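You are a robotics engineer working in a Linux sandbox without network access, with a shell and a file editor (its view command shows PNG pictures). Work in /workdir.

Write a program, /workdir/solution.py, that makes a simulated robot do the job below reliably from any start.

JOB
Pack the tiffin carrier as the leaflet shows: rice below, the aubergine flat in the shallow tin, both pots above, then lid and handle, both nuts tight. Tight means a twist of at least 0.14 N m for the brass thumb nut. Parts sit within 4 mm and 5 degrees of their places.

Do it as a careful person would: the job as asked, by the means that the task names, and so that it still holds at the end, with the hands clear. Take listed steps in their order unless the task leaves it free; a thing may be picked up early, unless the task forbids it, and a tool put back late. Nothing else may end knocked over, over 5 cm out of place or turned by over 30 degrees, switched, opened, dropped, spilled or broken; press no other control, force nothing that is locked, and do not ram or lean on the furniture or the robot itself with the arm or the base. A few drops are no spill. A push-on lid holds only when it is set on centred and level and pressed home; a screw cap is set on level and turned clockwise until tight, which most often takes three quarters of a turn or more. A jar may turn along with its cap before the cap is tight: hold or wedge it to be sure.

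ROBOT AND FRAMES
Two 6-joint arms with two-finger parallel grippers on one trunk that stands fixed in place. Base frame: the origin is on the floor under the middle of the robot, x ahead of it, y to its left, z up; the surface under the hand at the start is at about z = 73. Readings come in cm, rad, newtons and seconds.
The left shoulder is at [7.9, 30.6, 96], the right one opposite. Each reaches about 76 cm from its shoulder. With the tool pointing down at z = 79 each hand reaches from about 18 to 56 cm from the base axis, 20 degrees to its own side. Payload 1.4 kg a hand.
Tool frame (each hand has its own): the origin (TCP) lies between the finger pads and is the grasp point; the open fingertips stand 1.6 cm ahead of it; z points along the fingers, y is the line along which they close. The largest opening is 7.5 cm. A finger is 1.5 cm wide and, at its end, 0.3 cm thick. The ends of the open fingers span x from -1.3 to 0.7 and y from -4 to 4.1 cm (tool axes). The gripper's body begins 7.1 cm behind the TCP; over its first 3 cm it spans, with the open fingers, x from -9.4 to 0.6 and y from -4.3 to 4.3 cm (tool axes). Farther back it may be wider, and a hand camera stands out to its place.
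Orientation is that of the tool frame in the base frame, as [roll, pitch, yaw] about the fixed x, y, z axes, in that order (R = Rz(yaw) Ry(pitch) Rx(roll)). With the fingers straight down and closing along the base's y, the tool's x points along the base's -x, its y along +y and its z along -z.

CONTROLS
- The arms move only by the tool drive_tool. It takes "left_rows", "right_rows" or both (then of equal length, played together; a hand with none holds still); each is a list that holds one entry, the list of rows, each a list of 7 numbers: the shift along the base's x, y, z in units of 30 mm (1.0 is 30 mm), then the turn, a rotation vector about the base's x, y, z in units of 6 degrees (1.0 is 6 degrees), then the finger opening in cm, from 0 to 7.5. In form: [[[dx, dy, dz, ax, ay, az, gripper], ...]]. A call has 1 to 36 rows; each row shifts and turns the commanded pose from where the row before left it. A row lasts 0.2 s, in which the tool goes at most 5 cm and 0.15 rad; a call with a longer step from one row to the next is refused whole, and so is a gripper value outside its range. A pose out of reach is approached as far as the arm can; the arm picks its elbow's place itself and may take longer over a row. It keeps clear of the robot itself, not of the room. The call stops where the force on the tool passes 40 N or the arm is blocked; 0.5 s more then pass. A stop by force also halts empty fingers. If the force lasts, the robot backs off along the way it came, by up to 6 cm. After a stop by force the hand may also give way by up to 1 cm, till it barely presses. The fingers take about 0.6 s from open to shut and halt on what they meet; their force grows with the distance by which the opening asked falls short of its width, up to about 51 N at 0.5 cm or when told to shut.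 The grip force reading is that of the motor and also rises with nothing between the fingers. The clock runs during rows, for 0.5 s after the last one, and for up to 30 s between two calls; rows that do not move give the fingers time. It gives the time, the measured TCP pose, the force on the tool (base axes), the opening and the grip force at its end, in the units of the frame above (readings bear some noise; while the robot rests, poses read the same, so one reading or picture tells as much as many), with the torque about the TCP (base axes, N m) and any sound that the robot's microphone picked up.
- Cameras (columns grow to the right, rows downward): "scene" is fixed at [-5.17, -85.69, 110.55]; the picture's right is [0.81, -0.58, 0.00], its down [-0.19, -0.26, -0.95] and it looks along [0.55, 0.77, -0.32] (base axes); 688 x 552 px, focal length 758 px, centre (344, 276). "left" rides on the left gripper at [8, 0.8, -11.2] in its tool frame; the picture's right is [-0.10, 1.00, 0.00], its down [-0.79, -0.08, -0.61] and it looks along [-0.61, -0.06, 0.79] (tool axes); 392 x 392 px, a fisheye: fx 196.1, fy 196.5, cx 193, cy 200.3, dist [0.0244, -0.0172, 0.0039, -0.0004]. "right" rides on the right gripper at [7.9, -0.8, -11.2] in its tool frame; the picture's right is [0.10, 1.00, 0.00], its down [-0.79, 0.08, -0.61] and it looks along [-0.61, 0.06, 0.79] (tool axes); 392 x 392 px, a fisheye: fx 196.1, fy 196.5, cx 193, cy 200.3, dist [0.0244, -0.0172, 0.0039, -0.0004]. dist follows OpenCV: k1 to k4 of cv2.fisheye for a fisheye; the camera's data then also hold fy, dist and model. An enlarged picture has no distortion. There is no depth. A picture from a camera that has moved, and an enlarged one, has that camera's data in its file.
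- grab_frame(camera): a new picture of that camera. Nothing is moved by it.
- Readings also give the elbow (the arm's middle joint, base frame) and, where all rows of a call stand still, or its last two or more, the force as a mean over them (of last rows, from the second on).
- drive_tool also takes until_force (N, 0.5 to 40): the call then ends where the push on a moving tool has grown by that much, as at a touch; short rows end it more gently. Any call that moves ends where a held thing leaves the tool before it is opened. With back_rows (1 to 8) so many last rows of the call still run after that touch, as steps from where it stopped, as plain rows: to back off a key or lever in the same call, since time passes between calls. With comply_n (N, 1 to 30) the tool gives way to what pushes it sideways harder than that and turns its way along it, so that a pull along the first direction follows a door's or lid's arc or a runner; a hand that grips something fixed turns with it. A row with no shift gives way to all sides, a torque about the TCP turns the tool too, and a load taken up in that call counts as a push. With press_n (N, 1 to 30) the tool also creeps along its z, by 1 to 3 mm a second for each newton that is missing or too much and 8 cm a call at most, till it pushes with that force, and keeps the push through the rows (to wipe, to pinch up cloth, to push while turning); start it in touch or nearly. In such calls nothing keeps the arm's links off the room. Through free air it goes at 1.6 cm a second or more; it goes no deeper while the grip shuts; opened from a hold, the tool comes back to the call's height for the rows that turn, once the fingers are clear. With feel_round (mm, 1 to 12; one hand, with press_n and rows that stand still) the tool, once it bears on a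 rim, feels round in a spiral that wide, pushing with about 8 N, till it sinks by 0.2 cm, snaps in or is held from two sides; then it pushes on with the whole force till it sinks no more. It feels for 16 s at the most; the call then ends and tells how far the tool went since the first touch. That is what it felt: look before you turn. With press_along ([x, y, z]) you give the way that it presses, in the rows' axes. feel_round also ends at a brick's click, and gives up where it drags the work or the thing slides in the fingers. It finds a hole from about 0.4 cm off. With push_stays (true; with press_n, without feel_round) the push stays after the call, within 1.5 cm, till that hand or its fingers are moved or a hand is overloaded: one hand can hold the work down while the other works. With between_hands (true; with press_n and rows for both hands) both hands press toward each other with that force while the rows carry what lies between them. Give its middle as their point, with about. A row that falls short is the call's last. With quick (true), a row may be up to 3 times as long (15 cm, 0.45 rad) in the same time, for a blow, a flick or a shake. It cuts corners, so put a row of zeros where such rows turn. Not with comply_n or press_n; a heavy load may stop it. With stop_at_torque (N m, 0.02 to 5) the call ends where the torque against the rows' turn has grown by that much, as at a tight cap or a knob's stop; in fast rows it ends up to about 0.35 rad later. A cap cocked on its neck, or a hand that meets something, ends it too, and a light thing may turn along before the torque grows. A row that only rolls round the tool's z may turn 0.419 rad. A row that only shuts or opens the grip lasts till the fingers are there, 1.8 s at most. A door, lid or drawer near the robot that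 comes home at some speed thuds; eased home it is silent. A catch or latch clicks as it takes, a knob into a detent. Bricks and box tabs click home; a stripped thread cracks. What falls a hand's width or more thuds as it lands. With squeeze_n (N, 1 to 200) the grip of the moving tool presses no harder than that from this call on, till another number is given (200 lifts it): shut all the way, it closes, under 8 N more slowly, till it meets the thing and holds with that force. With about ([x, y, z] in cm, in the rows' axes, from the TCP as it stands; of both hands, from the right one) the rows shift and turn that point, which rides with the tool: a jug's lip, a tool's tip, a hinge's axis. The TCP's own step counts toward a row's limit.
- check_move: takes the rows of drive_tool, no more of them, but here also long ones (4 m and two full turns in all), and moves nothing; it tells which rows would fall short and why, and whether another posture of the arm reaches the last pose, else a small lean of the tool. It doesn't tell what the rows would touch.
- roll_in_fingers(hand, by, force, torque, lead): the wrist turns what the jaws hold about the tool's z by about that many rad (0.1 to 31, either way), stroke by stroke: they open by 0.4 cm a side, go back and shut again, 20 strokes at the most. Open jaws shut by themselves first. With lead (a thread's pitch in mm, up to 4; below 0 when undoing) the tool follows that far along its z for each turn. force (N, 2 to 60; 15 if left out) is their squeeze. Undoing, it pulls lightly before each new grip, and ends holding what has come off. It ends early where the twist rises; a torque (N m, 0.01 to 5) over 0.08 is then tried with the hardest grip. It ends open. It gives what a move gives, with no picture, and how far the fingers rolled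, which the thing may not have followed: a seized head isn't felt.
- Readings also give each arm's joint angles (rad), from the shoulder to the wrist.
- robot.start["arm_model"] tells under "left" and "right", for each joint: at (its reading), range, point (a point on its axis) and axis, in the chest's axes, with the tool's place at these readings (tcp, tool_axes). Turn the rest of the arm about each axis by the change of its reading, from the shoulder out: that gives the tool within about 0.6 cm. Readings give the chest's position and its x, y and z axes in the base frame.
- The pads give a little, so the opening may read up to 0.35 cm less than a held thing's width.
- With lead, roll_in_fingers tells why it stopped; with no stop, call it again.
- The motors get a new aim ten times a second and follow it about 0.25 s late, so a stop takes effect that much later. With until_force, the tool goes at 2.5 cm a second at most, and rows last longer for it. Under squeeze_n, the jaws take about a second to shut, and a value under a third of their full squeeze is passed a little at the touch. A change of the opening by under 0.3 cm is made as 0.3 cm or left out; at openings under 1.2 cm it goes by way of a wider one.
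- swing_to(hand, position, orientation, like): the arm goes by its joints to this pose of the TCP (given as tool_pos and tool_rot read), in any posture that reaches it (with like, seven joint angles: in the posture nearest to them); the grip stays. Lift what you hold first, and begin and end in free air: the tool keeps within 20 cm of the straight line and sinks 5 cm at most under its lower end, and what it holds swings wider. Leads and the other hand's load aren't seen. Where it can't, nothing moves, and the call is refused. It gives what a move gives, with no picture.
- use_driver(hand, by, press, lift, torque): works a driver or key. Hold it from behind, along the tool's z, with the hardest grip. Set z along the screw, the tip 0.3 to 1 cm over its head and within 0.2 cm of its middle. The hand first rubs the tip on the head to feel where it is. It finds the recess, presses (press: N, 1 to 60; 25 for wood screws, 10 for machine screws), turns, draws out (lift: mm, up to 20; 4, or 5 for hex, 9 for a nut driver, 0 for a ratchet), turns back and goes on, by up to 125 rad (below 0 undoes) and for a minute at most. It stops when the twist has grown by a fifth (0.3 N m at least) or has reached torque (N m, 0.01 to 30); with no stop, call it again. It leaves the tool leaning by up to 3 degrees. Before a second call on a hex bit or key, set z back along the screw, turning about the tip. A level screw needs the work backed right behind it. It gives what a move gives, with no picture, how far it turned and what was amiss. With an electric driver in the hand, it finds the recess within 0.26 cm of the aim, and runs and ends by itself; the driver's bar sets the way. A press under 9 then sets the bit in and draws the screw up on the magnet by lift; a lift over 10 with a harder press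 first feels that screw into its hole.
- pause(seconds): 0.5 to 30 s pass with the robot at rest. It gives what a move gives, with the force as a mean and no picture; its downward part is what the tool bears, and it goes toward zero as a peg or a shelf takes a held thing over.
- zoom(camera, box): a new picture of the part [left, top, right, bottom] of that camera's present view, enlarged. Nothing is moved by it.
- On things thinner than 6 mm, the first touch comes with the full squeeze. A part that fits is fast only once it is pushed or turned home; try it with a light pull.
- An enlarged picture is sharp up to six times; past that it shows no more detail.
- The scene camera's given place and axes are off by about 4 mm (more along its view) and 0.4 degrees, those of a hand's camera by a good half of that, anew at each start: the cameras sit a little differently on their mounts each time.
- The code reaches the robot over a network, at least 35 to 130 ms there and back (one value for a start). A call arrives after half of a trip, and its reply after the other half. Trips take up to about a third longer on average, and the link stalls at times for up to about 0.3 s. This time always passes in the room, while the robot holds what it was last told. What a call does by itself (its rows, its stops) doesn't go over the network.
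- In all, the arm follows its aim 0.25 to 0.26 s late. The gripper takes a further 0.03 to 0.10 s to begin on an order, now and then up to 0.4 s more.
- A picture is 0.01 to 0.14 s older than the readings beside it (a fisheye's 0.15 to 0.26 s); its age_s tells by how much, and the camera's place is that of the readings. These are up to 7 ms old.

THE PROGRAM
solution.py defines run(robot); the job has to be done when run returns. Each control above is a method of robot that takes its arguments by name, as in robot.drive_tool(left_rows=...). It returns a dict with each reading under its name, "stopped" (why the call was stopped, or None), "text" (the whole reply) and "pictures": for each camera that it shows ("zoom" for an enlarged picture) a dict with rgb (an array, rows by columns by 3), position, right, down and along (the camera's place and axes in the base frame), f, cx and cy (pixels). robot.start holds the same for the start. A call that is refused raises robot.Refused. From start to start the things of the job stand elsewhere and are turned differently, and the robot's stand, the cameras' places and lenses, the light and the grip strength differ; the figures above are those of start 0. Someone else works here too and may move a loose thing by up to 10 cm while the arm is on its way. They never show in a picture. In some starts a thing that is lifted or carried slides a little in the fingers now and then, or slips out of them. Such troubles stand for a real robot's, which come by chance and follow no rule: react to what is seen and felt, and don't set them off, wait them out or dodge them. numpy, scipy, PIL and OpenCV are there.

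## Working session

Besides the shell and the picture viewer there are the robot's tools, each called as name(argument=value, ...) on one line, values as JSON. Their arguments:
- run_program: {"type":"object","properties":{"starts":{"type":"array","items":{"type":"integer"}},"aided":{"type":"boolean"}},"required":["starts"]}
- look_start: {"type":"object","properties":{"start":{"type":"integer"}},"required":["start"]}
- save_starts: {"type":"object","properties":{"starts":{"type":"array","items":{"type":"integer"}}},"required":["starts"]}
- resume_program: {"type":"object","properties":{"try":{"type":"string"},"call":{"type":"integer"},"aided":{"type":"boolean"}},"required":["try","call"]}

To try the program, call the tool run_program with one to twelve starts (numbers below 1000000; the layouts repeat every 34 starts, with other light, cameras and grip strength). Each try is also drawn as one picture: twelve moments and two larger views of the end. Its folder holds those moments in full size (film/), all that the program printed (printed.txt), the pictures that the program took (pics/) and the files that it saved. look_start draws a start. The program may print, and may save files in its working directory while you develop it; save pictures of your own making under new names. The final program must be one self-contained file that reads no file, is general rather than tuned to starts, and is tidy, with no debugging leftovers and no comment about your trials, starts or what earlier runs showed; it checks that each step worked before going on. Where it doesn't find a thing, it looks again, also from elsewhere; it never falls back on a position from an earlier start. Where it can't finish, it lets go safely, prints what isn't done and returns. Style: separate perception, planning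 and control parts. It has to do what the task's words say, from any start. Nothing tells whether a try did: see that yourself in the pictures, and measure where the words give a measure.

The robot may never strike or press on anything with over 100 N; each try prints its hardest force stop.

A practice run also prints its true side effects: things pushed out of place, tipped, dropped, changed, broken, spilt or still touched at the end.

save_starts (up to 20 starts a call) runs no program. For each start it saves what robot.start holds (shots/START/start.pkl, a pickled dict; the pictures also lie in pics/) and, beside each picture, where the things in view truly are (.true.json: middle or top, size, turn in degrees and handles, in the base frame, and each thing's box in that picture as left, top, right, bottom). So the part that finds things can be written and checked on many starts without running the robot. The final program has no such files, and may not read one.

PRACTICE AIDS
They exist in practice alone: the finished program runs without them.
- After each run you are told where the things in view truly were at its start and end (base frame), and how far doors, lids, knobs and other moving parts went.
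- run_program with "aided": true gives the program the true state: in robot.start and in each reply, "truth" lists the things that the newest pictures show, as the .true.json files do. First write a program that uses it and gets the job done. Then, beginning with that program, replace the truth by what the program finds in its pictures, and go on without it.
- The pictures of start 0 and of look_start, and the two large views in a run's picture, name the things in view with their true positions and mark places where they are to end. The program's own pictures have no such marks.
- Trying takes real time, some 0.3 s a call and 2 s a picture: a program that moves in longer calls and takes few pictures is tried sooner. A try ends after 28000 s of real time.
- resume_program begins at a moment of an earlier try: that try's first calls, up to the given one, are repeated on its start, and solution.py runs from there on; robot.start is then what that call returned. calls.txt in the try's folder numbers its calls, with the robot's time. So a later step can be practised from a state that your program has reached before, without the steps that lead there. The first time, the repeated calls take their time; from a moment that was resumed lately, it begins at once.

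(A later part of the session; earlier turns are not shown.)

```bash
cd /workdir; cat src/44_plan.py src/42_grips.py
```

```text
# =============================================================================
# Planning: who takes a thing how, where it goes, and by which way
# =============================================================================

APPROACH = 4.5  # height from which a hand comes down on a loose thing
OVER_RODS = ROD_HEIGHT + 1.2
DETOUR = 4.0  # cost of setting a thing down on the way
STROKE = 7  # steps of 15 degrees through which a hand turns a nut
ON_BOARD = ((*-BOARD_HALF, BOARD_HEIGHT), BOARD_HALF)  # corners in the board's frame
BESIDE_BOARD = ((-18, -54, 0), (18, -39.5))

Move = namedtuple('Move', 'cost hand grip goal')
NO_MOVE = Move(np.inf, None, None, None)


def cheapest(moves):
    return min(moves, key=lambda move: move.cost, default=NO_MOVE)


def with_stroke(costs):
    """For each upright grip on a nut, the worst cost on a clockwise stroke from there."""
    worst = np.max([np.roll(costs, step, -2) for step in range(STROKE + 1)], axis=0)
    worst[..., 1:] = np.inf
    return worst


def shunning(hand, body, tools):
    """A cost for each of some grips that is like one that has failed."""
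    return sum(3.0 * (abs(tools - failed)[..., :3, :3].max((-2, -1)) < 0.35) * (apart(tools, failed) < 3)
               for by, failed in body.failed_grips if by is hand)


def heading(hand, tool):
    """A hand's yaw, counted without the jump at half a turn."""
    out = hand.linkage.solve(tool)[0][0]
    return out + wrap(np.arctan2(-tool[0, 1], tool[1, 1]) - out)


def leg(hand, start, end):
    """Poses along a straight line."""
    swing = heading(hand, end) - heading(hand, start)
    unswung = pose(end[:3, 3], rot(-EZ * swing) @ end[:3, :3])
    distance, angle = gap(start, unswung)
    path = []
    for share in np.linspace(0, 1, 2 + int(max(distance / 1.5, (abs(swing) + angle) / 0.12))):
        step = between(start, unswung, share)
        path.append(pose(step[:3, 3], rot(EZ * swing * share) @ step[:3, :3]))


def drawn_in(hand, tool):
    """A pose, brought toward the shoulder if that puts it in easy reach."""
    inward = unit((hand.linkage.base - tool[:3, 3]) * (1, 1, 0))
    options = np.array([pose(inward * way) @ tool for way in (0, 2, 4, -3, 7, -6, 10, 14, 18)])
    return options[np.minimum(hand.room(options), 0.1).argmax()]


def elbow_room(shape, spots, others):
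    """Seen from above, how far a shape at each of some spots is from some other placed shapes."""
    def cells(points):
        return np.round((points[..., :2] + (0, 90)) / CELL).astype(np.int32).clip(0, 599)

    free = np.ones((600, 600), np.uint8)
    for other, place in others:
        cv2.fillConvexPoly(free, cv2.convexHull(cells(carry(place, other.skin()))), 0)
    room = CELL * cv2.distanceTransform(free, cv2.DIST_L2, 5).clip(max=99)
    points = np.vstack([np.unique((shape.skin() * (2, 2, 0)).round(), axis=0) / 2, shape.face, shape.middle])
    under = cells(np.swapaxes(spots @ np.c_[points, np.ones(len(points))].T, 1, 2))
    return room[under[..., 1], under[..., 0]].min(1)


class Planner:
    """Weighs reach and clearance on what the estimate holds; it moves nothing."""

    def __init__(self, estimate, carrier):
        self.estimate, self.carrier = estimate, carrier
        self.rests = {hand: hand_pose((27, 30 * SIDES[hand.side], 100)) for hand in estimate.hands}

    def obstacles(self, hand=None, without=()):
        """What a hand has to keep clear of while the other one rests."""
        found = [(body.shape, body.pose) for body in self.estimate.things
                 if body not in without and body.parent not in self.rests]
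        found += [(shape, rest) for other, rest in self.rests.items() if hand not in (other, None)
                  for shape in (hand_shape(OPEN), FINGER_ROOM)]
        if self.estimate.board.known:
            found.append((FURNITURE, self.estimate.board.pose))
        return found + [(STAND, np.eye(4))] + [(SHOULDER, pose(each.linkage.base)) for each in self.rests]

    def pick_costs(self, hand, body, place=None, without=()):
        """The cost of each grip on a thing where it is, or would be."""
        place, grips = body.pose if place is None else place, GRIPS[body.kind]
        tools = place @ grips.poses
        cameras = (backed(tools[..., None, :, :], (2.2, APPROACH)) @ hand.mount)[..., :3, 3]
        blind = sum(STAND.hides(place[:3, 3] - EX * reach, cameras.reshape(-1, 3), 0.5)
                    for reach in np.linspace(0, min(body.shape.radius, 3), 3)).reshape(cameras.shape[:3]).mean(-1)
        obstacles = self.obstacles(hand, [body, *without]) + [(body.shape, place)]
        return (descent_costs(hand, tools, APPROACH, grips.narrow, obstacles) + grips.costs + blind
                + 4 * tools[..., 2, 1] ** 2 + shunning(hand, body, tools))

    def packing(self, hand, body, goal, place=None):
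        """A hand's best way to take a thing straight to its place in the carrier."""
        grips = GRIPS[body.kind]
        costs = descent_costs(hand, self.carrier.pose @ goal @ grips.poses, OVER_RODS - goal[2, 3],
                              grips.narrow, self.obstacles(hand, [body]))
        if body.shape is NUT:  # it is best pressed on along the fingers, and with the handle not in the camera's way
            tip = raised(goal, NUT_SLIP - BAR_Z)
            hidden = BAR.hides(tip[:3, 3], (tip @ grips.poses @ hand.mount)[..., :3, 3].reshape(-1, 3), 0.6)
            costs += DETOUR * hidden.reshape(costs.shape) + 4 * (grips.costs - 0.6).clip(0)
        return self.paired(hand, grips, self.pick_costs(hand, body, place), costs, goal)

    def reseating(self, hand, body, goal):
        """A hand's best way to put right, without turning it, a thing that sits badly in the carrier."""
        grips, yaw = GRIPS[body.kind], yaw_of(levelled(inverse(self.carrier.pose @ goal) @ body.pose))
        goal = goal @ turned(np.pi * round(yaw / np.pi) if body.shape.symmetry else yaw)
        costs = grips.costs + shunning(hand, body, body.pose @ grips.poses) + sum(
            descent_costs(hand, place @ grips.poses, OVER_RODS - goal[2, 3], grips.narrow, self.obstacles(hand, [body]))
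            for place in (body.pose, self.carrier.pose @ goal))
        return Move(costs.min(), hand, grips.poses.reshape(-1, 4, 4)[costs.argmin()], goal)

    def stroke(self, hand, nut):
        """A hand's best stroke on a nut; the move's grip is where it begins, its goal the angle."""
        grips, obstacles = GRIPS[NUT], self.obstacles(hand, [nut])
        pinches = grips.poses[:, 0] @ pose(0.2 * EX)  # keeps the fingers' backs off the handle
        tools = raised(nut.pose, ROD_HEIGHT - NUT_HOME - nut.local[2, 3]) @ pinches
        shut, opened = (descent_costs(hand, tools, 2.5, opening, obstacles) for opening in (grips.width, grips.wide))
        worst = np.maximum.accumulate([np.roll(shut, step) for step in range(14)])[1:]
        ends = np.maximum(opened, [np.roll(opened, step) for step in range(1, 14)])
        angles = np.arange(1, 14) * 15 * DEG
        total = worst + ends + 12 / angles[:, None]
        length, first = np.unravel_index(total.argmin(), total.shape)
        return Move(total.min(), hand, pinches[first], angles[length])

    def admits(self, hand, tool):
        """Whether there is room for a hand at a pose."""
        return np.isfinite(clearance_costs(hand, tool, 0, hand.opening, self.obstacles(hand)))

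    def opening(self, hand, body, tool):
        """The opening that leaves the fingers as clear of a thing as of what stands round it."""
        grips, obstacles = GRIPS[body.kind], self.obstacles(hand, [body])

        def gaps(opening):
            centres, radii = arm_balls(hand, backed(tool, (0, 1.5, 3)), opening)
            return np.min([clearance(centres[..., None, :], radii[:, None], *other) for other in obstacles], axis=0)

        shut = gaps(grips.width) - 0.1
        return next((opening for opening in np.arange(grips.wide, grips.narrow, -0.1)
                     if (gaps(opening) > shut.clip(max=0.4 * (opening - grips.width))).all()), grips.narrow)

    def roomiest(self, shape, goal):
        """The place near the leaflet's where a thing keeps best clear of a tin's wall and of what it holds."""
        if shape not in (ROUND, DAL_POT, CHUTNEY_POT):
            return goal
        shifts = strip(*[np.linspace(-0.6, 0.6, 31)] * 2, 0)
        room = self.carrier.shape.distance(carry(goal, ring(shape.radius, 1.0, 48)) + shifts[:, None]).min(1)
        enough = TIN_BORE - shape.radius - apart(goal, np.eye(4))
        return pose(shifts[(room.clip(max=enough) - 0.05 * np.linalg.norm(shifts, axis=1)).argmax()]) @ goal

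    @staticmethod
    def paired(hand, grips, taking, leaving, goal):
        """The grip that suits both ends; the thing may arrive turned by its symmetry."""
        total = taking.min(0) + leaving.min(0)
        kind = total.argmin()
        first, last = (grips.poses[costs[:, kind].argmin(), kind] for costs in (taking, leaving))
        return Move(total[kind], hand, first, goal @ last @ inverse(first))

    def spots(self, shape, step, areas):
        """Poses in which a shape stands wholly on one of some level areas."""
        found = []
        for (low, high), turn in itertools.product(areas, range(6 if shape.symmetry else 1)):
            half = carry(turned(turn * np.pi / 6), shape.face).max(0) + 1.0
            xs, ys = (np.arange(low[k] + half[k], high[k] - half[k], step) for k in (0, 1))
            found += [upright(x, y, low[2], turn * np.pi / 6) for x in xs for y in ys]
        return self.estimate.board.pose @ np.array(found)

    def setting_down(self, hand, body, spots, taking):
        grips, obstacles = GRIPS[body.kind], self.obstacles(hand, [body])
        return [self.paired(hand, grips, taking,
                            descent_costs(hand, spot @ grips.poses, APPROACH, grips.narrow, obstacles), spot)
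                for spot in spots]

    def parking_spots(self, body, kept_free=None):
        """Some free spots on the board, in easy reach first."""
        spots = self.spots(body.shape, 1.5, [ON_BOARD, BESIDE_BOARD])
        low = [(other.shape, other.pose) for other in self.estimate.things if other not in (body, self.estimate.board)]
        tall = [(FRAME, self.carrier.pose if kept_free is None else kept_free)] if body is not self.carrier else []
        room = np.minimum(elbow_room(body.shape, spots, low), elbow_room(body.shape, spots, tall) - 1.5)
        far = np.sort([apart(spots, pose(hand.linkage.base)) for hand in self.estimate.hands], axis=0)
        costs = (tightness(room, 0.8, 4.0) + (far[0] - 38).clip(0) / 3 + (far[1] - 40).clip(0, 15) / 4
                 + (24 + body.shape.radius - spots[:, 0, 3]).clip(0) / 3)
        chosen = []
        for _ in range(14 if body.shape.symmetry else 7):
            if np.isfinite(costs.min()):
                chosen.append(spots[costs.argmin()])
                costs[(apart(spots, chosen[-1]) < 7) & (abs(spots[:, :3, 0] @ chosen[-1][:3, 0]) > 0.8)] = np.inf
        return chosen

    def parking(self, body, goal, kept_free=None):
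        """The best way to set a thing down where it can be packed from; the cost is that of both moves."""
        spots, moves = self.parking_spots(body, kept_free), []
        for hand in self.estimate.hands:
            taking = self.pick_costs(hand, body)
            if np.isfinite(taking.min()):
                moves += self.setting_down(hand, body, spots, taking)
        best = NO_MOVE
        for move in sorted(moves, key=lambda move: move.cost):
            if move.cost + 1.5 < best.cost:
                onward = min(self.packing(hand, body, goal, move.goal).cost if kept_free is None
                             else self.pick_costs(hand, body, move.goal).min() for hand in self.estimate.hands)
                best = cheapest([best, move._replace(cost=move.cost + onward)])
        return best

    def righting(self, body):
        """The best way to set down a thing that cannot be stood level in one move.

        It is left at a slant from which it rights itself, or else where there is room to tip it further.
        """
        tilt, moves = tilt_of(body.pose), []
        spots = [spot @ turned(yaw) for spot in self.parking_spots(body) for yaw in np.arange(12) * np.pi / 6]
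        slants = (tilt - np.radians([73, 0])).clip(0) if tilt > TOPPLED else (12 * DEG, 24 * DEG)
        for (extra, slant), hand in itertools.product(zip((0, 4 * DETOUR), slants), self.estimate.hands):
            tipped, taking = pose(rotation=rot(EX * slant)), self.pick_costs(hand, body)
            tipped = raised(tipped, -carry(tipped, body.shape.skin())[:, 2].min())
            if spots and taking.min() + extra < cheapest(moves).cost:
                moves += self.setting_down(hand, body, spots @ tipped, taking + extra)
        return cheapest(moves)

    def refuge(self, hand, body):
        """Where a hand can set down what it holds: level if that can be done, or else as it hangs."""
        lowest = min(carry(body.pose, body.shape.skin())[:, 2].min(), carry(hand.pose, FINGER[0][0] * EZ)[2] - 0.4)
        stances = np.eye(4), pose(EZ * (body.pose[2, 3] - lowest), body.pose[:3, :3])
        spots = np.array([[spot @ turned(yaw) @ stance for stance in stances]
                          for spot in self.parking_spots(body) for yaw in np.arange(12) * np.pi / 6])
        tools = spots @ inverse(body.local)
        costs = descent_costs(hand, tools, APPROACH, GRIPS[body.kind].narrow, self.obstacles(hand))
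        return spots.reshape(-1, 4, 4)[(costs + (0, BRUSH)).argmin()]

    def site_costs(self, sites, body, goal, stack):
        """For each site of the frame: the cost of packing a part, and how much the frame is in its way."""
        grips, frame, rise = GRIPS[body.kind], self.carrier.pose, OVER_RODS - goal[2, 3]
        packing, taken = np.full(len(sites), 50.0), []
        for hand in self.estimate.hands:
            taking = self.pick_costs(hand, body, without=[self.carrier])
            leaving = clearance_costs(hand, frame @ goal @ grips.poses, 0, grips.narrow, [(stack, frame)])
            usable = leaving + grips.costs < 4
            leaving = np.where(usable, leaving, np.inf) + np.zeros((len(sites), 1, 1))
            leaving[:, usable] += [reach_costs(hand, raised(site @ goal, rise) @ grips.poses[usable]) for site in sites]
            leaving = (with_stroke(leaving) if body.shape is NUT else leaving).min(1)
            packing = np.minimum(packing, (leaving + np.minimum(taking.min(0), grips.costs + DETOUR + 1)).min(1))
            taken += [(cost, hand, grip) for cost, grip in zip(taking.ravel(), grips.poses.reshape(-1, 4, 4))]
        taken.sort(key=lambda option: option[0])
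        hindrance = np.full(len(sites), np.inf if np.isfinite(taken[0][0]) else 0.0)
        for cost, hand, grip in taken[:12]:
            centres, radii = arm_balls(hand, body.pose @ grip, grips.narrow)
            centres = (centres - sites[:, None, :3, 3]) @ sites[:, :3, :3]
            if np.isfinite(cost):
                hindrance = np.minimum(hindrance, cost - taken[0][0] - 0.5
                                       + tightness(clearance(centres, radii + 0.7, PACKED, np.eye(4)), 0.1, 1.0))
        return packing, hindrance + tightness(elbow_room(FRAME, sites, [(body.shape, body.pose)]), 1.4, 2.0)

    def site(self, parts):
        """Where and which way round the frame is best packed, and what is in the way there."""
        spots = self.spots(FRAME, 2.5, [ON_BOARD])
        spots = spots[(spots[:, 0, 3] > 30) & (spots[:, 0, 3] < 45) & (abs(spots[:, 1, 3]) < 15)]
        sites = np.array([spot @ turned(yaw) for spot in (self.carrier.pose, *spots) for yaw in (0, np.pi)])
        stack, in_way = self.carrier.shape, {}
        costs = (np.arange(len(sites)) > 1) * (DETOUR if stack is FRAME else 6 * DETOUR)
        for body, goal in parts:
            packing, hindrance = self.site_costs(sites, body, goal, stack)
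            costs += packing + hindrance.clip(max=DETOUR + 1)
            in_way[body] = hindrance > DETOUR + 1
            stack = stack.joined(body.shape, goal)
        choice = costs.argmin()
        return sites[choice], [body for body in in_way if in_way[body][choice] and choice > 1]

    def route(self, hand, end):
        """The shortest clear way to a pose: up, across and down."""
        start, load, obstacles = hand.pose, self.estimate.load(hand), self.obstacles(hand)
        skin = carry(load.local, load.shape.skin()) if load else np.zeros((0, 3))

        def gaps(path):
            centres, radii = arm_balls(hand, path, hand.opening)
            centres = np.hstack([centres, skin @ np.swapaxes(path[:, :3, :3], 1, 2) + path[:, None, :3, 3]])
            return np.array([clearance(centres, np.pad(radii, (0, len(skin))), *other) for other in obstacles])

        at_ends = gaps(np.array([start, end])).T[..., None].clip(max=0.5) - 0.2
        least_room = min(0.03, hand.room(start) - 0.02, hand.room(end) - 0.02)

        def risk(path):
            # Near its ends, a way need not be much clearer than they are.
            wanted = np.minimum(*(clear + 0.3 * apart(path, place) + 2 * abs(path - place)[:, :3, :3].max((1, 2))
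                                  for clear, place in zip(at_ends, (start, end)))).clip(max=1.6)
            return 60 * (wanted - gaps(path)).max().clip(0) + 2000 * (least_room - hand.room(path)).max().clip(0)

        def length(path):
            return np.linalg.norm(np.diff(path[:, :3, 3], axis=0), axis=1).sum()

        def climbs(place):
            legs = [leg(hand, place, drawn_in(hand, backed(place, rise)) if rise else place)
                    for rise in (0, 2.5, 5, 8, 12, 16, 21) if place[2, 3] + rise < 104 or not rise]
            return [(length(path) + risk(path), path) for path in legs]

        options = []
        for (up_cost, up), (down_cost, down) in itertools.product(climbs(start), climbs(end)):
            across = leg(hand, up[-1], down[-1])
            side = unit(np.cross(EZ, (down[-1] - up[-1])[:3, 3]))
            inward = unit((hand.linkage.base - across[len(across) // 2, :3, 3]) * (1, 1, 0))
            for bend in (0 * side, 7 * side, -7 * side, 6 * inward, 13 * inward, -6 * inward):
                bent = across.copy()
                bent[:, :3, 3] += np.outer(np.sin(np.linspace(0, np.pi, len(bent))), bend)
                options.append((up_cost + down_cost + length(bent), up, bent, down[::-1]))
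        best_cost, best = np.inf, None
        for cost, up, across, down in sorted(options, key=lambda option: option[0]):
            if cost < best_cost and (total := cost + risk(across)) < best_cost:
                best_cost, best = total, np.vstack([up, across, down])
        return best if risk(best) < 100 else None

    def lookouts(self, hand, target):
        """Poses high over the table from which a hand's camera sees a point, the best first."""
        tools = np.array([hand_pose((x, y * SIDES[hand.side], 99.5), yaw * DEG, lean * DEG)
                          for x in range(22, 53, 6) for y in range(4, 50, 6)
                          for yaw in range(-90, 91, 30) for lean in (-15, 0, 15, 32)])
        cameras = tools @ hand.mount
        seen = (np.linalg.inv(tools) @ np.r_[target, 1])[:, :3]
        sight = seen - hand.mount[:3, 3]
        costs = (tightness(hand.room(tools), 0.12, 0.1) + ((np.linalg.norm(sight, axis=1) - 34) / 8) ** 2
                 + 8 * (1 - unit(sight) @ unit(EZ - 0.25 * EX))
                 + 5 * hand_shape(OPEN).hides(hand.mount[:3, 3], seen, 1.5)
                 + 5 * STAND.hides(target, cameras[:, :3, 3], 1.5))
        order = np.argsort(costs)[:150]
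        tools, costs = tools[order], costs[order]
        costs += 10 * clearance_costs(hand, tools, 0, OPEN, self.obstacles(hand))
        found = []
        for _ in range(3):
            if np.isfinite(costs.min()):
                found.append(tools[costs.argmin()])
                costs[apart(tools @ hand.mount, found[-1] @ hand.mount) < 14] = np.inf
        return found

    def watch(self, site):
        """Lets each resting hand look at the tops of the rods from the side."""
        for hand in self.rests:
            spots = np.array([(x, y * SIDES[hand.side], 99.5) for x in range(26, 56, 3) for y in range(16, 46, 3)])
            tools = np.array([hand_pose(spot, np.arctan2(*(site[:3, 3] - spot)[1::-1]), lean * DEG)
                              for spot in spots for lean in (35, 45, 55)])
            sight = unit((np.linalg.inv(tools) @ site @ (0, 0, ROD_HEIGHT + 2, 1))[:, :3] - hand.mount[:3, 3])
            costs = (tightness(hand.room(tools), 0.12, 0.1) + ((apart(tools, site) - 30) / 3) ** 2
                     + 10 * (-0.4 - sight[:, 0]).clip(0))
            self.rests[hand] = tools[costs.argmin()]


# =============================================================================
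# Planning: grips, and the room that a hand needs
# =============================================================================

OPEN = 7.5
ROOMY = 2.0  # more clearance than this is of no further use
BRUSH = 20.0  # cost of a move that leaves no clearance
LEANS = (0, 11, -11, 22, -22, 33, -30, 44)
SLOPE_LEANS = (*LEANS, 56, 68, -43, -56)  # for things that may hang over an edge


class Grips:
    """The ways to hold a shape, as tool poses in its frame.

    `poses[turn, kind]` runs over the turns that leave the shape looking the
    same. Each of `spots` is (pose, cost) of the top of what the fingers pinch;
    they go `depth` below it. They open to between `narrow` and `wide`.
    """

    def __init__(self, shape, width, squeeze, depth, spots, offset=0.2, slack=1.4, leans=LEANS):
        self.width, self.squeeze, self.depth = width, squeeze, depth
        self.narrow, self.wide = width + slack, min(width + 2.0, OPEN)
        tip, *corners, _ = FINGER[0]
        kinds, costs = [], []
        for (spot, cost), lean in itertools.product(spots, np.radians(leans)):
            tool = hand_pose((0, 0, 0), 0, lean) @ pose((offset, 0, depth / 2 - tip))
            lowest = carry(tool, [(x, 0, tip) for x in corners])[:, 2].min()
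            kinds.append(spot @ raised(tool, -depth - min(lowest, -0.2)))
            costs.append(cost + 3 * lean ** 2)
        turns = np.linspace(0, 2 * np.pi, shape.symmetry or 24, endpoint=False)
        self.poses = np.array([turned(yaw) for yaw in turns])[:, None] @ np.array(kinds)
        self.costs = np.array(costs)


def on_top(height):
    return [(pose(EZ * height), 0.0)]


def wall_grips(tin, depth):
    wall = pose((0, (TIN_RADIUS + TIN_BORE) / 2, tin.height))
    return Grips(tin, 0.25, 200, depth,
                 [(turned(aside) @ wall @ turned(flip), 1.5 * abs(aside))
                  for aside in np.radians([0, 12, -12, 26, -26, 45, -45, 62, -62]) for flip in (0, np.pi)], 0.4)


GRIPS = {
    FRAME: Grips(FRAME, 0.6, 200, 4.0, [(at_rod(1, ROD_HEIGHT) @ turned(yaw), 5 * np.cos(yaw) ** 2)
                                        for yaw in np.arange(0, 2 * np.pi, 15 * DEG)], 0.6),
    RICE_TIN: wall_grips(RICE_TIN, 1.4),
    SHALLOW_TIN: wall_grips(SHALLOW_TIN, 2.0),
    DEEP_TIN: wall_grips(DEEP_TIN, 2.2),
    ROUND: Grips(ROUND, 4.75, 3.5, 1.35, on_top(1.7), slack=0.7, leans=(*SLOPE_LEANS, 90)),
    **{pot: Grips(pot, 5.6, 15, 1.9, on_top(3.37), slack=0.7, leans=SLOPE_LEANS) for pot in (DAL_POT, CHUTNEY_POT)},
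    LID: Grips(LID, 2.6, 25, 1.3, on_top(2.43)),
    BAR: Grips(BAR, 1.5, 30, 2.0, [(pose(EZ * BAR_GRIP, rot(EX * roll)) @ pose(EZ * (1.5 if abs(roll) > 1 else 0.8)),
                                    4 * abs(roll)) for roll in np.radians([0, 15, -15, 30, -30, 86, -86, 97, -97])]),
    NUT: Grips(NUT, 2.5, 32, 1.15, on_top(1.6), 0.1, leans=(*SLOPE_LEANS, 90, -90, 150, -136, 180)),
}


@cache
def hand_balls(opening):
    """Centres in the tool's frame and radii of balls that fill the gripper.

    They grow with the distance from the fingertips, as the doubt about them does.
    """
    sections = np.array(FINGER[::-1]).T
    balls = []
    for z in (1.42, 1.0, 0.55, 0.1, -0.4, -0.9, -1.5, -2.2, -3.0, -3.9, -4.8, -5.8):
        back, front, thick = (np.interp(z, sections[0], values) for values in sections[1:])
        balls += [(x, end * (opening + thick) / 2, z, thick / 2) for end in ENDS
                  for x in np.linspace(back + thick / 2, front - thick / 2, 3 if z > -1 else 5)]
    balls += [(x, y, -7.7, 1.1) for x in np.linspace(-8.3, -0.5, 5) for y in np.linspace(-3.4, 3.4, 4)]
    balls += [(-4.4, 0, z, 3.2) for z in (-11, -14, -17, -20)]
    balls += [(x, 0, -12.8, 0.7) for x in (0.5, 2.5, 4.5, 6.5)] + [(8.8, 0, -12.5, 2.3)]
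    balls = np.array(balls)
    return balls[:, :3], balls[:, 3] + 0.03 * np.linalg.norm(balls[:, [0, 2]] - (0, 1.5), axis=1)


def arm_balls(hand, tools, opening):
    """Centres and radii of balls that fill a hand, its wrist and the forearm's lower half at some tool poses."""
    centres, radii = hand_balls(round(opening, 1))
    _, axes, points = hand.linkage.solve(tools)
    elbow, wrist = points[..., 2, :], points[..., 3, :]
    links = [points[..., 4, :] - 4.5 * axes[..., 4, :], *(wrist + share * (elbow - wrist) for share in (0, 0.2, 0.4))]
    centres = centres @ np.swapaxes(tools[..., :3, :3], -1, -2) + tools[..., None, :3, 3]
    return np.concatenate([centres, np.stack(links, -2)], -2), np.r_[radii, 4.2, 4.5, 4.0, 4.0]


def clearance(centres, radii, shape, place):
    """How far each set of balls stays from a shape at some place."""
    points = carry(inverse(place), centres)
    radii = np.broadcast_to(radii, points.shape[:-1])
    gaps = np.full(radii.shape, ROOMY)
    near = ((np.hypot(points[..., 0], points[..., 1]) < shape.radius + radii + ROOMY)
            & (points[..., 2] < shape.height + radii + ROOMY))
    if near.any():
        gaps[near] = np.minimum(shape.distance(points[near]) - radii[near], ROOMY)
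    return gaps.min(-1)


def tightness(room, least, scale):
    """A cost that grows as some room runs out."""
    return np.where(room > least, scale / np.maximum(room, least), np.inf)


def reach_costs(hand, tools):
    return tightness(hand.room(tools), 0.05, 0.15)


def backed(tools, rise):
    """Tool poses, lifted by one height or many along the way by which a hand comes down.

    That way leans off the robot's stand, and ends square to the line along which the fingers close.
    """
    rise = np.asarray(rise, float)[..., None]
    off_stand, closing = 0.6 * ramp(tools[..., :1, 3], STAND_X + 6, STAND_X + 3) * EX, tools[..., :3, 1]
    level = closing * (1, 1, 0) / (1 - closing[..., 2:] ** 2).clip(0.1)
    aside = -level * ((EZ + off_stand) * closing).sum(-1, keepdims=True)
    shift = EZ * rise + off_stand * rise.clip(max=8) + aside * rise.clip(max=3)
    return tools + (shift @ np.eye(3, 4))[..., None] * (0, 0, 0, 1)


def clearance_costs(hand, tools, rise, opening, obstacles):
    """Brushing against something is dear, but not ruled out."""
    balls = arm_balls(hand, backed(tools[..., None, :, :], np.linspace(0, rise, 1 + int(rise / 4))), opening)
    room = np.array([clearance(*balls, *obstacle).min(-1) for obstacle in obstacles])
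    brushing = np.where(room > -0.35, BRUSH + 40 * (0.06 - room).clip(0), np.inf)
    return (np.minimum(tightness(room, 0.06, 0.35), brushing) - 0.35 / ROOMY).sum(0)


def descent_costs(hand, tools, rise, opening, obstacles):
    """The cost of coming down by `rise` to each of some tool poses."""
    costs = np.maximum(reach_costs(hand, tools), reach_costs(hand, backed(tools, rise)))
    within = np.isfinite(costs)
    costs[within] += clearance_costs(hand, tools[within], rise, opening, obstacles)
    return costs
```

```bash
cd /workdir; cat src/60_job.py src/20_shapes.py
```

```text
# =============================================================================
# The job
# =============================================================================

ATTEMPTS = 8
PATIENCE = 3000.0  # s after which nothing is tried again
ASKEW = 24 * DEG  # a thing that has turned this far in the fingers is taken anew
STROKES, STROKE_SQUEEZE = 36, 20
OVER_NUT = 2.0  # height at which the fingers pass clear of a nut
STROKE_SPEED, LAST_STEP = 0.25, 0.05  # rad a row
TIGHT, TORQUE_DOUBT = 0.14, 0.08  # N m


class Packer(Handler):
    """Goes through the leaflet's steps and checks each."""

    def __init__(self, robot):
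        super().__init__(robot)
        self.loose = [self.estimate.add(name, shape) for name, shape, _ in LEAFLET]
        self.packed = []
        self.site = None
        self.facing = np.eye(4)  # the frame looks the same both ways round

    def persist(self, step, *arguments):
        """Repeats a step until it reports that it is done."""
        setback = None
        for _ in range(ATTEMPTS):
            try:
                if setback:
                    self.recover()
                if step(*arguments):
                    return
            except Setback as error:
                setback = error
                if max(arm.time for arm in self.arms.values()) > PATIENCE:
                    break
                print(f'Trying again: {setback}')
        raise Failure(setback or 'it took too many moves')

    def in_carrier(self, body):
        return inverse(self.carrier.pose) @ body.pose

    def set_up(self):
        """Brings the frame to where both hands can work above its rods, unless it is there."""
        self.search([self.carrier], self.carrier.centre)
        if self.site is not None and apart(self.site, self.carrier.pose) < 3:
            return
        site, in_way = self.planner.site(zip(self.loose, (goal for _, _, goal in LEAFLET[len(self.packed):])))
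        self.planner.watch(site)
        if not np.allclose(abs(inverse(site) @ self.carrier.pose), np.eye(4), atol=0.01):
            for body in in_way:
                self.persist(self.clear_away, body, site)
            self.persist(self.move_frame, site)
        self.site = self.carrier.pose
        if not self.packed:
            self.facing = turned(0 if site[:3, 0] @ self.site[:3, 0] > 0 else np.pi)

    def clear_away(self, body, site):
        self.search([body], body.centre)
        self.shift(body, self.planner.parking(body, None, site))
        return True

    def move_frame(self, site):
        frame, planner = self.carrier, self.planner
        self.search([frame], frame.centre)
        self.shift(frame, cheapest(planner.setting_down(hand, frame, [site], planner.pick_costs(hand, frame))[0]
                                   for hand in self.arms))
        return True

    def pack(self, shape, goal):
        """Puts a thing of some shape into its place, or brings it a move nearer to that."""
        bodies = [body for body in self.loose if body.shape is shape]
        for body in bodies:
            self.search([body], body.centre)
        self.set_up()
        for body in bodies:
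            if tilt_of(body.pose) > TOPPLED:
                self.shift(body, self.planner.righting(body))
                return False
        goal = self.planner.roomiest(shape, self.facing @ goal)
        askew = [body for body in bodies if self.on_carrier(body)]
        plan = self.planner.reseating if askew else self.planner.packing
        moves = {body: cheapest(plan(hand, body, goal) for hand in self.arms) for body in askew or bodies}
        body = min(moves, key=lambda body: moves[body].cost)
        move = moves[body]
        parking = self.planner.parking(body, goal) if move.cost > DETOUR + 2 else NO_MOVE
        if min(move.cost, parking.cost) > BRUSH and tilt_of(body.pose) > 5 * DEG:
            parking = cheapest([parking, self.planner.righting(body)])
        if parking.cost + DETOUR < move.cost:
            self.shift(body, parking)
            return False
        self.pick(body, move, 0.8 if askew else 2.5)
        self.insert(self.arms[move.hand], body, move.goal)
        if shape is NUT:
            self.estimate.put(body, goal.copy(), NUT.spread(0.02, 0.1, 0.1, 0), self.carrier)
        elif shape is BAR:
            self.estimate.hand_over(body, self.carrier)
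        else:
            self.estimate.merge(body, self.carrier, levelled(self.in_carrier(body), goal[2, 3]))
        self.loose.remove(body)
        self.packed.append(body)
        return True

    def aim(self, body, goal, height):
        """The tool's pose with a held thing so high above its place, and the point of the tool that counts."""
        return (self.carrier.pose @ raised(goal, height) @ inverse(body.local),
                carry(body.local, np.mean(HOLES.get(body.shape, [TCP]), axis=0)))

    def line_up(self, arm, body, goal, height, tolerance):
        cramped = body.shape in HOLES and not self.planner.admits(arm.hand, self.aim(body, goal, 0)[0])
        if cramped or tilt_of(body.pose) > ASKEW:
            raise Setback(f'the {body.name} hangs askew in the fingers')
        target, centre = self.aim(body, goal, height)
        arm.settle(target, tolerance, centre, ROD_X if body.shape.symmetry else 0)

    def lower(self, arm, body, goal, height, speed):
        target, centre = self.aim(body, goal, height)
        arm.approach(target, speed, centre)

    def hover(self, arm, body, goal, entry):
        """Lines a held thing up just above the height at which it first meets the carrier."""
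        for height, tolerance in ((1.2, 0.15), (0.5, 0.08)):
            self.line_up(arm, body, goal, entry + height, tolerance)
            if not (self.observe(arm, body) and self.carrier_seen):
                raise Setback(f'the {body.name} is not to be seen above the frame')
        self.line_up(arm, body, goal, entry + 0.3, 0.1 if body.shape is NUT else 0.05)

    def threaded(self, body):
        x, y, z = carry(self.in_carrier(body), HOLES[body.shape]).T
        return z.max() < ROD_HEIGHT - 0.55 and np.hypot(abs(x) - ROD_X, y).max() < 0.6 and tilt_of(body.pose) < ASKEW

    def went_on(self, arm, body, shove=0.15):
        """Measures a held part afresh after a push at the rods; tells whether it is on them."""
        slide = body.shape.spread(0.15, 0.15, 3, 1) * (body.shape not in (BAR, NUT))
        self.estimate.loosen(body, slide + pivoting(body, 12 if body.shape is NUT else 4))
        self.estimate.loosen(self.carrier, spread_of(shove, 0.005, 0.02, 7 * shove))
        return self.observe(arm, body) and self.threaded(body)

    def thread(self, arm, body, goal):
        """Gets a part's holes over the tips of the rods."""
        entry = ROD_HEIGHT - goal[2, 3] - HOLES[body.shape][0, 2]
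        for _ in range(4):
            self.hover(arm, body, goal, entry)
            if body.shape is NUT:
                arm.press()
            else:
                self.lower(arm, body, goal, entry - 1.2, SLOW / 2)
            if self.went_on(arm, body):
                return
            if body.shape is NUT and tilt_of(body.pose) < ASKEW / 2:
                arm.press(feel_round=5)
                if self.went_on(arm, body, 0.7):
                    return
            arm.lift(2.5)
            self.estimate.loosen(body, pivoting(body, 4))
            self.observe(arm, body)
        raise Setback(f'the {body.name} does not go over the rods')

    def insert(self, arm, body, goal):
        """Brings a held part into its place, lets go and checks how it sits."""
        rise = OVER_RODS - goal[2, 3]
        from_afar = apart(self.in_carrier(body), goal) > 1.5
        if from_afar:
            self.reach(arm, self.aim(body, goal, rise)[0])
        self.observe(arm, body)
        if not self.carrier_seen:
            raise Setback('the frame is not where it was')
        if from_afar:
            self.line_up(arm, body, goal, rise - 0.3, 0.3)
        if body.shape not in HOLES:
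            self.hover(arm, body, goal, self.carrier.shape.face[0, 2] - goal[2, 3])
        elif not self.threaded(body):
            self.thread(arm, body, goal)
        if self.in_carrier(body)[2, 3] > goal[2, 3] + 2:
            self.lower(arm, body, goal, 0.9, 1.5 * SLOW)
            self.observe(arm, body)
        if body.shape is not NUT:
            self.line_up(arm, body, goal, 0.5, 0.1)
            self.lower(arm, body, goal, -0.15, SLOW / 2)
        if body.shape is BAR and not self.went_on(arm, body):
            raise Setback('the handle rests on a rod')
        self.release(arm, body, max(rise, 3))
        self.estimate.loosen(self.carrier, spread_of(0.2, 0.005, 0.02, 1))
        self.estimate.loosen(body, body.shape.spread(0.2, 0.2, 2, 1))
        body.known = self.observe(arm, body)
        if not (body.known and self.sits(body, goal)):
            raise Setback(f'the {body.name} does not sit right')

    def sits(self, body, goal):
        place = self.in_carrier(body)
        if body.shape is NUT:
            return self.threaded(body)
        return (apart(place, goal) < (0.7 if body.shape is ROUND else 0.38)
                and -0.7 < place[2, 3] - goal[2, 3] < 0.35 and tilt_of(place) < (7 if body.shape is ROUND else 4) * DEG)

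    def screw_down(self, nut):
        """Runs a nut down its rod, stroke by stroke, and tightens it."""
        self.search([self.carrier], self.carrier.centre)
        move, grips = cheapest(self.planner.stroke(hand, nut) for hand in self.arms), GRIPS[NUT]
        if not np.isfinite(move.cost):
            raise Setback('the nut is out of reach')
        arm, idling, home, tight = self.arms[move.hand], [0.08], False, False
        arm.grip(grips.narrow)
        self.reach(arm, raised(nut.pose @ move.grip, 2.5))
        self.check_nut(arm, nut)
        for _ in range(STROKES):
            self.pinch_nut(arm, nut, move.grip, 200 if home else STROKE_SQUEEZE)
            start, stroke = heading(arm.hand, arm.hand.pose), arm.turning(nut.pose, move.goal, STROKE_SPEED)
            if home:
                free, tight = False, self.tighten(arm, nut, move.goal, np.median(idling))
            else:
                free = not arm.swivel(stroke, stop_at_torque=0.12)
                idling += [arm.torque] * free
            home, angle = not (home or free), start - heading(arm.hand, arm.hand.pose)
            nut.local[2, 3] = max(nut.local[2, 3] - PITCH * angle / (2 * np.pi), ROD_HEIGHT - NUT_HOME)
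            if not self.holds(arm, nut):
                raise Setback('the fingers slid off the nut')
            arm.grip(grips.narrow)
            # Low down, the open fingers would catch the handle on their way back.
            arm.follow([raised(arm.hand.pose, OVER_NUT)], CAREFUL, rest=3 * tight)
            self.estimate.loosen(self.carrier, spread_of(0.2, 0.005, 0.02, 1.5) * (1 if free else 9))
            self.estimate.loosen(nut, NUT.spread(0, 0.3 if tight else 0.03, 0, 0))
            if tight:
                break
            arm.swivel(-stroke[::-1] if free else arm.turning(arm.hand.pose @ inverse(move.grip), -angle, STROKE_SPEED))
            fits = arm.eye.look()
            if not all(body in fits and fits[body].good for body in (nut, self.carrier)):
                self.check_nut(arm, nut)
        self.check_nut(arm, nut)
        if not tight or nut.local[2, 3] > ROD_HEIGHT - NUT_HOME + 0.35:
            raise Setback('the nut is not tight')
        return True

    def check_nut(self, arm, nut):
        if not (self.observe(arm, nut) and self.carrier_seen):
            self.carrier_seen = False
            raise Setback('the nut is not where it was')

    def pinch_nut(self, arm, nut, grip, squeeze):
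        for height, tolerance in ((OVER_NUT, 0.3), (0, 0.15)):
            if arm.settle(raised(nut.pose @ grip, height), tolerance, carry(inverse(grip), EZ), 0, 4) > 0.5:
                raise Setback('the fingers did not get round the nut')
        arm.grip(0.0, squeeze)
        if not self.holds(arm, nut):
            raise Setback('the fingers missed the nut')

    def tighten(self, arm, nut, angle, idling):
        """Turns a nut on in small steps; tells whether it resisted enough before it took the carrier along."""
        yaw, torques = yaw_of(self.carrier.pose), [0.0]
        for _ in range(min(int(angle / LAST_STEP), 16)):
            if arm.swivel(arm.turning(nut.pose, LAST_STEP, LAST_STEP)):
                break
            torques.append(arm.torque - idling)
            if min(torques[-2:]) > TIGHT and np.mean(torques[-2:]) > TIGHT + TORQUE_DOUBT:
                return True
            if len(torques) % 4 == 0:
                self.estimate.loosen(self.carrier, spread_of(0.5, 0.005, 0.02, 4))
                arm.eye.look()
                if wrap(yaw - yaw_of(self.carrier.pose)) > 5 * DEG:
                    return np.mean(torques[-2:]) > TIGHT
        return False

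    def stand_clear(self):
        for arm in self.arms.values():
            self.rest(arm)
        return True

    def give_up(self):
        """Sets down what is held, as far as that can be done, and takes the hands away."""
        with contextlib.suppress(Failure):
            self.persist(lambda: self.recover() or self.stand_clear())


def run(robot):
    packer = Packer(robot)
    to_do = [name for name, _, _ in LEAFLET]
    try:
        packer.persist(packer.get_bearings)
        packer.search([packer.carrier, *packer.loose])
        for _, shape, goal in LEAFLET:
            packer.persist(packer.pack, shape, goal)
            if shape is NUT:
                packer.persist(packer.screw_down, packer.packed[-1])
            to_do.pop(0)
        packer.persist(packer.stand_clear)
        print('The carrier is packed, and both nuts are tight.')
    except (Failure, robot.Refused) as failure:
        packer.give_up()
        print(f'Gave up ({failure}). Not done: {", ".join(to_do) or "taking the hands away"}.')
# =============================================================================
# Shapes: each stands on the origin of its own frame, with its axis along z
# =============================================================================

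TABLE_Z = 73.0
BOARD_HALF, BOARD_HEIGHT = np.array([19.0, 39.0]), 1.2
BOARD_Z = TABLE_Z + BOARD_HEIGHT
ROD_X, ROD_HEIGHT, PLATE_HEIGHT = 7.4, 17.2, 0.5
TIN_RADIUS, TIN_BORE, TIN_FLOOR = 6.25, 6.0, 0.3
EAR_TOP, EAR_BOTTOM = 0.43, 1.43  # below a tin's rim
LID_PLUG, BAR_PLATE, BAR_GRIP = 0.6, 0.3, 4.2
NUT_SLIP, NUT_HOME, PITCH = 0.9, 1.5, 0.1  # below a rod's tip: where the thread takes a nut, and where it ends
ENDS = (1, -1)
TOPPLED = 65 * DEG


class Shape:
    """The solids of a thing, and the points of its level face that show its paint.

    It looks the same after each of `symmetry` equal turns; 0 means any turn.
    `floor` is the height at which other things may lie on it or in it.
    """

    def __init__(self, solids, radius, height, paint=None, face=(), symmetry=2, roughness=0.015, floor=None):
        self.solids, self.radius, self.height, self.floor = solids, radius, height, floor
        self.paint, self.face = paint, np.reshape(face, (-1, 3))
        self.symmetry, self.roughness = symmetry, roughness
        self.middle = EZ * height / 2
        self.extent = np.hypot(radius, height / 2)

    def distance(self, points):
        return np.min([solid.distance(points) for solid in self.solids], axis=0)

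    def hides(self, eye, points, margin):
        return np.any([solid.hides(eye, points, margin) for solid in self.solids], axis=0)

    def outline(self, eye):
        """Points, their tangents and the number of the curve that each lies on."""
        curves = [curve for solid in self.solids for curve in solid.outline(eye)]
        points, tangents = (np.vstack(part) for part in zip(*curves))
        return points, tangents, np.repeat(np.arange(len(curves)), [len(c[0]) for c in curves])

    def skin(self):
        """Points all over the surface."""
        return np.vstack([solid.skin() for solid in self.solids])

    def spread(self, across, up, tilt, turn, stance=np.eye(4)):
        """The covariance of a pose that is unsure by so many cm and degrees, upright or in some other stance."""
        turn_up = adjoint(pose(rotation=stance[:3, :3]))
        return turn_up.T @ spread_of(across, up, tilt, turn if self.symmetry else 0.01) @ turn_up

    def vagueness(self, eye):
        """The covariance that a rough outline leaves to a fit: along the line of sight, and in tilt."""
        share, shift = self.roughness / self.radius, adjoint(pose(self.middle))
        result = spread_of(0.015, 0.015, max(0.05, 100 * share - 0.15), 0.05)
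        result[:3, :3] += share ** 2 * np.outer(eye - self.middle, eye - self.middle)
        return shift @ result @ shift.T

    def joined(self, other, frame):
        """This shape with another one fixed to it."""
        face, floor = (carry(frame, other.face), frame[2, 3] + other.floor) if other.floor else (self.face, self.floor)
        return Shape(self.solids + [solid.moved(frame) for solid in other.solids], self.radius,
                     max(self.height, frame[2, 3] + other.height), 'any', face, floor=floor)


def spread_of(across, up, tilt, turn):
    return np.diag(np.square([across, across, up, tilt * DEG, tilt * DEG, turn * DEG]))


def at_rod(end, height=0.0):
    return pose((end * ROD_X, 0, height))


def disc(radius, height):
    return np.vstack([ring(radius, height, 20), ring(0.6 * radius, height, 10)])


def strip(xs, ys, height):
    return np.array([(x, y, height) for x in xs for y in ys])


def slab(half, bottom, top):
    rim = [(x * half[0], y * half[1], top) for x, y in ((1, 1), (1, -1), (-1, -1), (-1, 1), (1, 1))]
    return box((-half[0], half[0]), (-half[1], half[1]), (bottom, top), rim)


def flat_shape(half, height, paint):
    spots = np.linspace(-0.85, 0.85, 8)
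    return Shape([slab(half, 0, height)], np.hypot(*half), height, paint,
                 strip(half[0] * spots, half[1] * spots, height), roughness=0.05, floor=height)


def rod_solids(end):
    return [Tube(0.3, PLATE_HEIGHT, 14.8, 'S', frame=at_rod(end)),
            Tube(0.3, 14.8, ROD_HEIGHT - 0.12, 'S', frame=at_rod(end)),
            Tube(0.23, ROD_HEIGHT - 0.12, ROD_HEIGHT, 'T', frame=at_rod(end))]


def frame_shape():
    solids = [Tube(6.6, 0, PLATE_HEIGHT, 'T')]
    for end in ENDS:
        tab = [(end * x, y, PLATE_HEIGHT) for x, y in ((6.6, 1.2), (8.6, 1.2), (8.6, -1.2), (6.6, -1.2))]
        solids += [box((end * 6.3, end * 8.6), (-1.2, 1.2), (0, PLATE_HEIGHT + 0.04), tab),
                   *rod_solids(end)]
    return Shape(solids, 8.7, ROD_HEIGHT, 'steel', disc(6.1, PLATE_HEIGHT), floor=PLATE_HEIGHT)


def tin_shape(height, paint='empty', filled=TIN_FLOOR):
    solids = [Tube(TIN_RADIUS, 0, height - 0.03, 'Tt', TIN_BORE), Tube(5.96, 0, filled, 'T')]
    ear = (height - EAR_BOTTOM, height - EAR_TOP)
    for end in ENDS:
        solids += [Tube(0.95, *ear, 'Tt', 0.405, at_rod(end)),
                   box((end * 6.2, end * 6.7), (-0.5, 0.5), (ear[0], ear[1] + 0.05))]
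    return Shape(solids, 8.4, height, paint, disc(5.6, height), floor=filled)


def pot_shape(paint):
    return Shape([Tube(2.8, 0, 3.3, 'tBS', 2.6), Tube(2.6, 0, 2.0)], 2.8, 3.4,
                 paint, disc(2.25, 3.4), 0, 0.04)


def bar_shape():
    plate, across = slab((8.6, 1.2), 0, BAR_PLATE), pose(EZ * BAR_GRIP, rot(EY * np.pi / 2))
    solids = [Hull(plate.corners, [*plate.edges, *plate.edges * (1, 1, 0), *plate.corners.reshape(-1, 2, 3)]),
              Tube(0.75, -2.1, 2.1, 'STB', frame=across), Tube(0.3, -3.2, 3.2, frame=across)]
    for end in ENDS:
        solids += [Tube(0.46, BAR_PLATE - 0.01, BAR_PLATE, 'T', frame=at_rod(end)),
                   Tube(0.3, BAR_PLATE, 3.3, 'S', frame=pose(EX * end * 3.2))]
    return Shape(solids, 8.7, 5.0, 'steel',
                 strip((-8.2, -6.4, -4.6, 4.6, 6.4, 8.2), (-0.7, 0.7), BAR_PLATE))


# A finger's cross-sections in the tool's frame: z, least x, greatest x, thickness.
FINGER = [(1.57, -0.65, 0.4, 0.22), (0.0, -1.9, 0.5, 0.48), (-1.4, -2.85, 0.55, 0.72),
          (-3.3, -4.0, 0.6, 1.52), (-4.8, -9.4, 0.6, 2.2), (-6.5, -9.4, 0.6, 2.5)]


@cache
def hand_shape(opening):
    """The gripper in the tool's frame."""
    solids = [box((-9.4, 0.6), (-4.5, 4.5), (-8.4, -6.5)), Tube(3.2, -27, -8.4, frame=pose(-4.4 * EX)),
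              box((6.7, 10.0), (-2.2, 2.2), (-13.7, -12.0))]
    for end, pair in itertools.product(ENDS, zip(FINGER[:-1], FINGER[1:])):
        near, far = ([(x, end * (opening / 2 + y), z) for x, y in
                      ((back, 0), (back, 0.6 * thick), (front, thick), (front, 0))]
                     for z, back, front, thick in pair)
        edges = [(near[0], far[0]), (near[2], far[2])] if far[0][2] > -4 else []
        if pair[0] is FINGER[0]:
            edges.append((near[3], near[2]))
        solids.append(Hull(near + far, edges))
    shape = Shape(solids, 11.0, 30.0)
    shape.middle = -12 * EZ
    return shape


# The robot's own stand in the base frame; the table, leaflet and shelf in the board's frame.
STAND_X = 17.4
STAND = Shape([box((-20, STAND_X), (-43.8, 43.8), (80, 85.8))], 200.0, 100.0)
SHOULDER = Shape([Tube(4.8, -11, 10), Tube(7.5, -3, 3)], 7.5, 10.0)
FINGER_ROOM = Shape([Tube(6.0, -6, 4.5)], 6.0, 4.5)  # the robot keeps its other arm out of this
FURNITURE = Shape([box((-40, 80), (-90, 90), (-20, 0)), box((22, 50), (-21, 21), (0, 27)),
                   box((-40, 80), (-90, -57), (0, 90))], 200.0, 100.0)
BOARD = flat_shape(BOARD_HALF, BOARD_HEIGHT, 'board')
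PLATTER = flat_shape((11.75, 3.7), 0.6, 'china')
FIXED = (BOARD, PLATTER)
FRAME = frame_shape()
RICE_TIN, SHALLOW_TIN, DEEP_TIN = tin_shape(4.8, 'rice', 3.05), tin_shape(3.0), tin_shape(4.8)
ROUND = Shape([Tube(2.38, 0, 1.7, 'TBS')], 2.45, 1.7, 'aubergine', disc(1.9, 1.7), 0, 0.06)
DAL_POT, CHUTNEY_POT = pot_shape('dal'), pot_shape('chutney')
LID = Shape([Tube(6.35, LID_PLUG, 0.75, 'T'), Tube(5.9, 0, LID_PLUG), Tube(0.75, 0.75, 1.55),
             Tube(1.3, 1.55, 2.43, 'TS'), Tube(0.6, 2.43, 2.7)], 6.35, 2.7,
            'steel', disc(5.9, 0.75), symmetry=0, floor=0.75)
BAR = bar_shape()
FALLEN_BAR = pose(EZ * 1.2, rot(EX * 97 * DEG))  # how the handle lies on its side
NUT = Shape([Tube(1.22, 0.6, 1.6, 'TBt', 0.32), Tube(1.28, 0.7, 1.5, 'S', 1.27), Tube(0.7, 0, 0.6, 'BS')],
            1.3, 1.6, 'brass', np.vstack([(0, 1.0, 1.6), disc(0.85, 1.2)]), 0, 0.05)

# The leaflet's steps: each part with its place in the frame.
SHALLOW_Z = PLATE_HEIGHT + RICE_TIN.height
DEEP_Z = SHALLOW_Z + SHALLOW_TIN.height
LID_Z = DEEP_Z + DEEP_TIN.height - LID_PLUG
BAR_Z = LID_Z + LID.height
LEAFLET = [
    ('rice tin', RICE_TIN, pose(EZ * PLATE_HEIGHT)),
    ('shallow tin', SHALLOW_TIN, pose(EZ * SHALLOW_Z)),
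    *(('aubergine round', ROUND, pose((y, x, z))) for x, y, z in ring(3.15, SHALLOW_Z + TIN_FLOOR, 3)[::-1]),
    ('deep tin', DEEP_TIN, pose(EZ * DEEP_Z)),
    ('dal pot', DAL_POT, pose((-2.96, 0, DEEP_Z + TIN_FLOOR))),
    ('chutney pot', CHUTNEY_POT, pose((2.96, 0, DEEP_Z + TIN_FLOOR))),
    ('lid', LID, pose(EZ * LID_Z)),
    ('handle', BAR, pose(EZ * BAR_Z)),
    *(('nut', NUT, at_rod(end, ROD_HEIGHT - NUT_SLIP)) for end in ENDS),
]
PACKED = FRAME.joined(Shape([Tube(6.4, 0, BAR_Z)], 6.4, BAR_Z), np.eye(4))
# For the parts that go over the rods, the points at which their holes begin.
HOLES = {NUT: np.zeros((1, 3)), BAR: ring(ROD_X, 0, 2),
         **{tin: ring(ROD_X, tin.height - EAR_BOTTOM, 2) for tin in (RICE_TIN, SHALLOW_TIN, DEEP_TIN)}}
```

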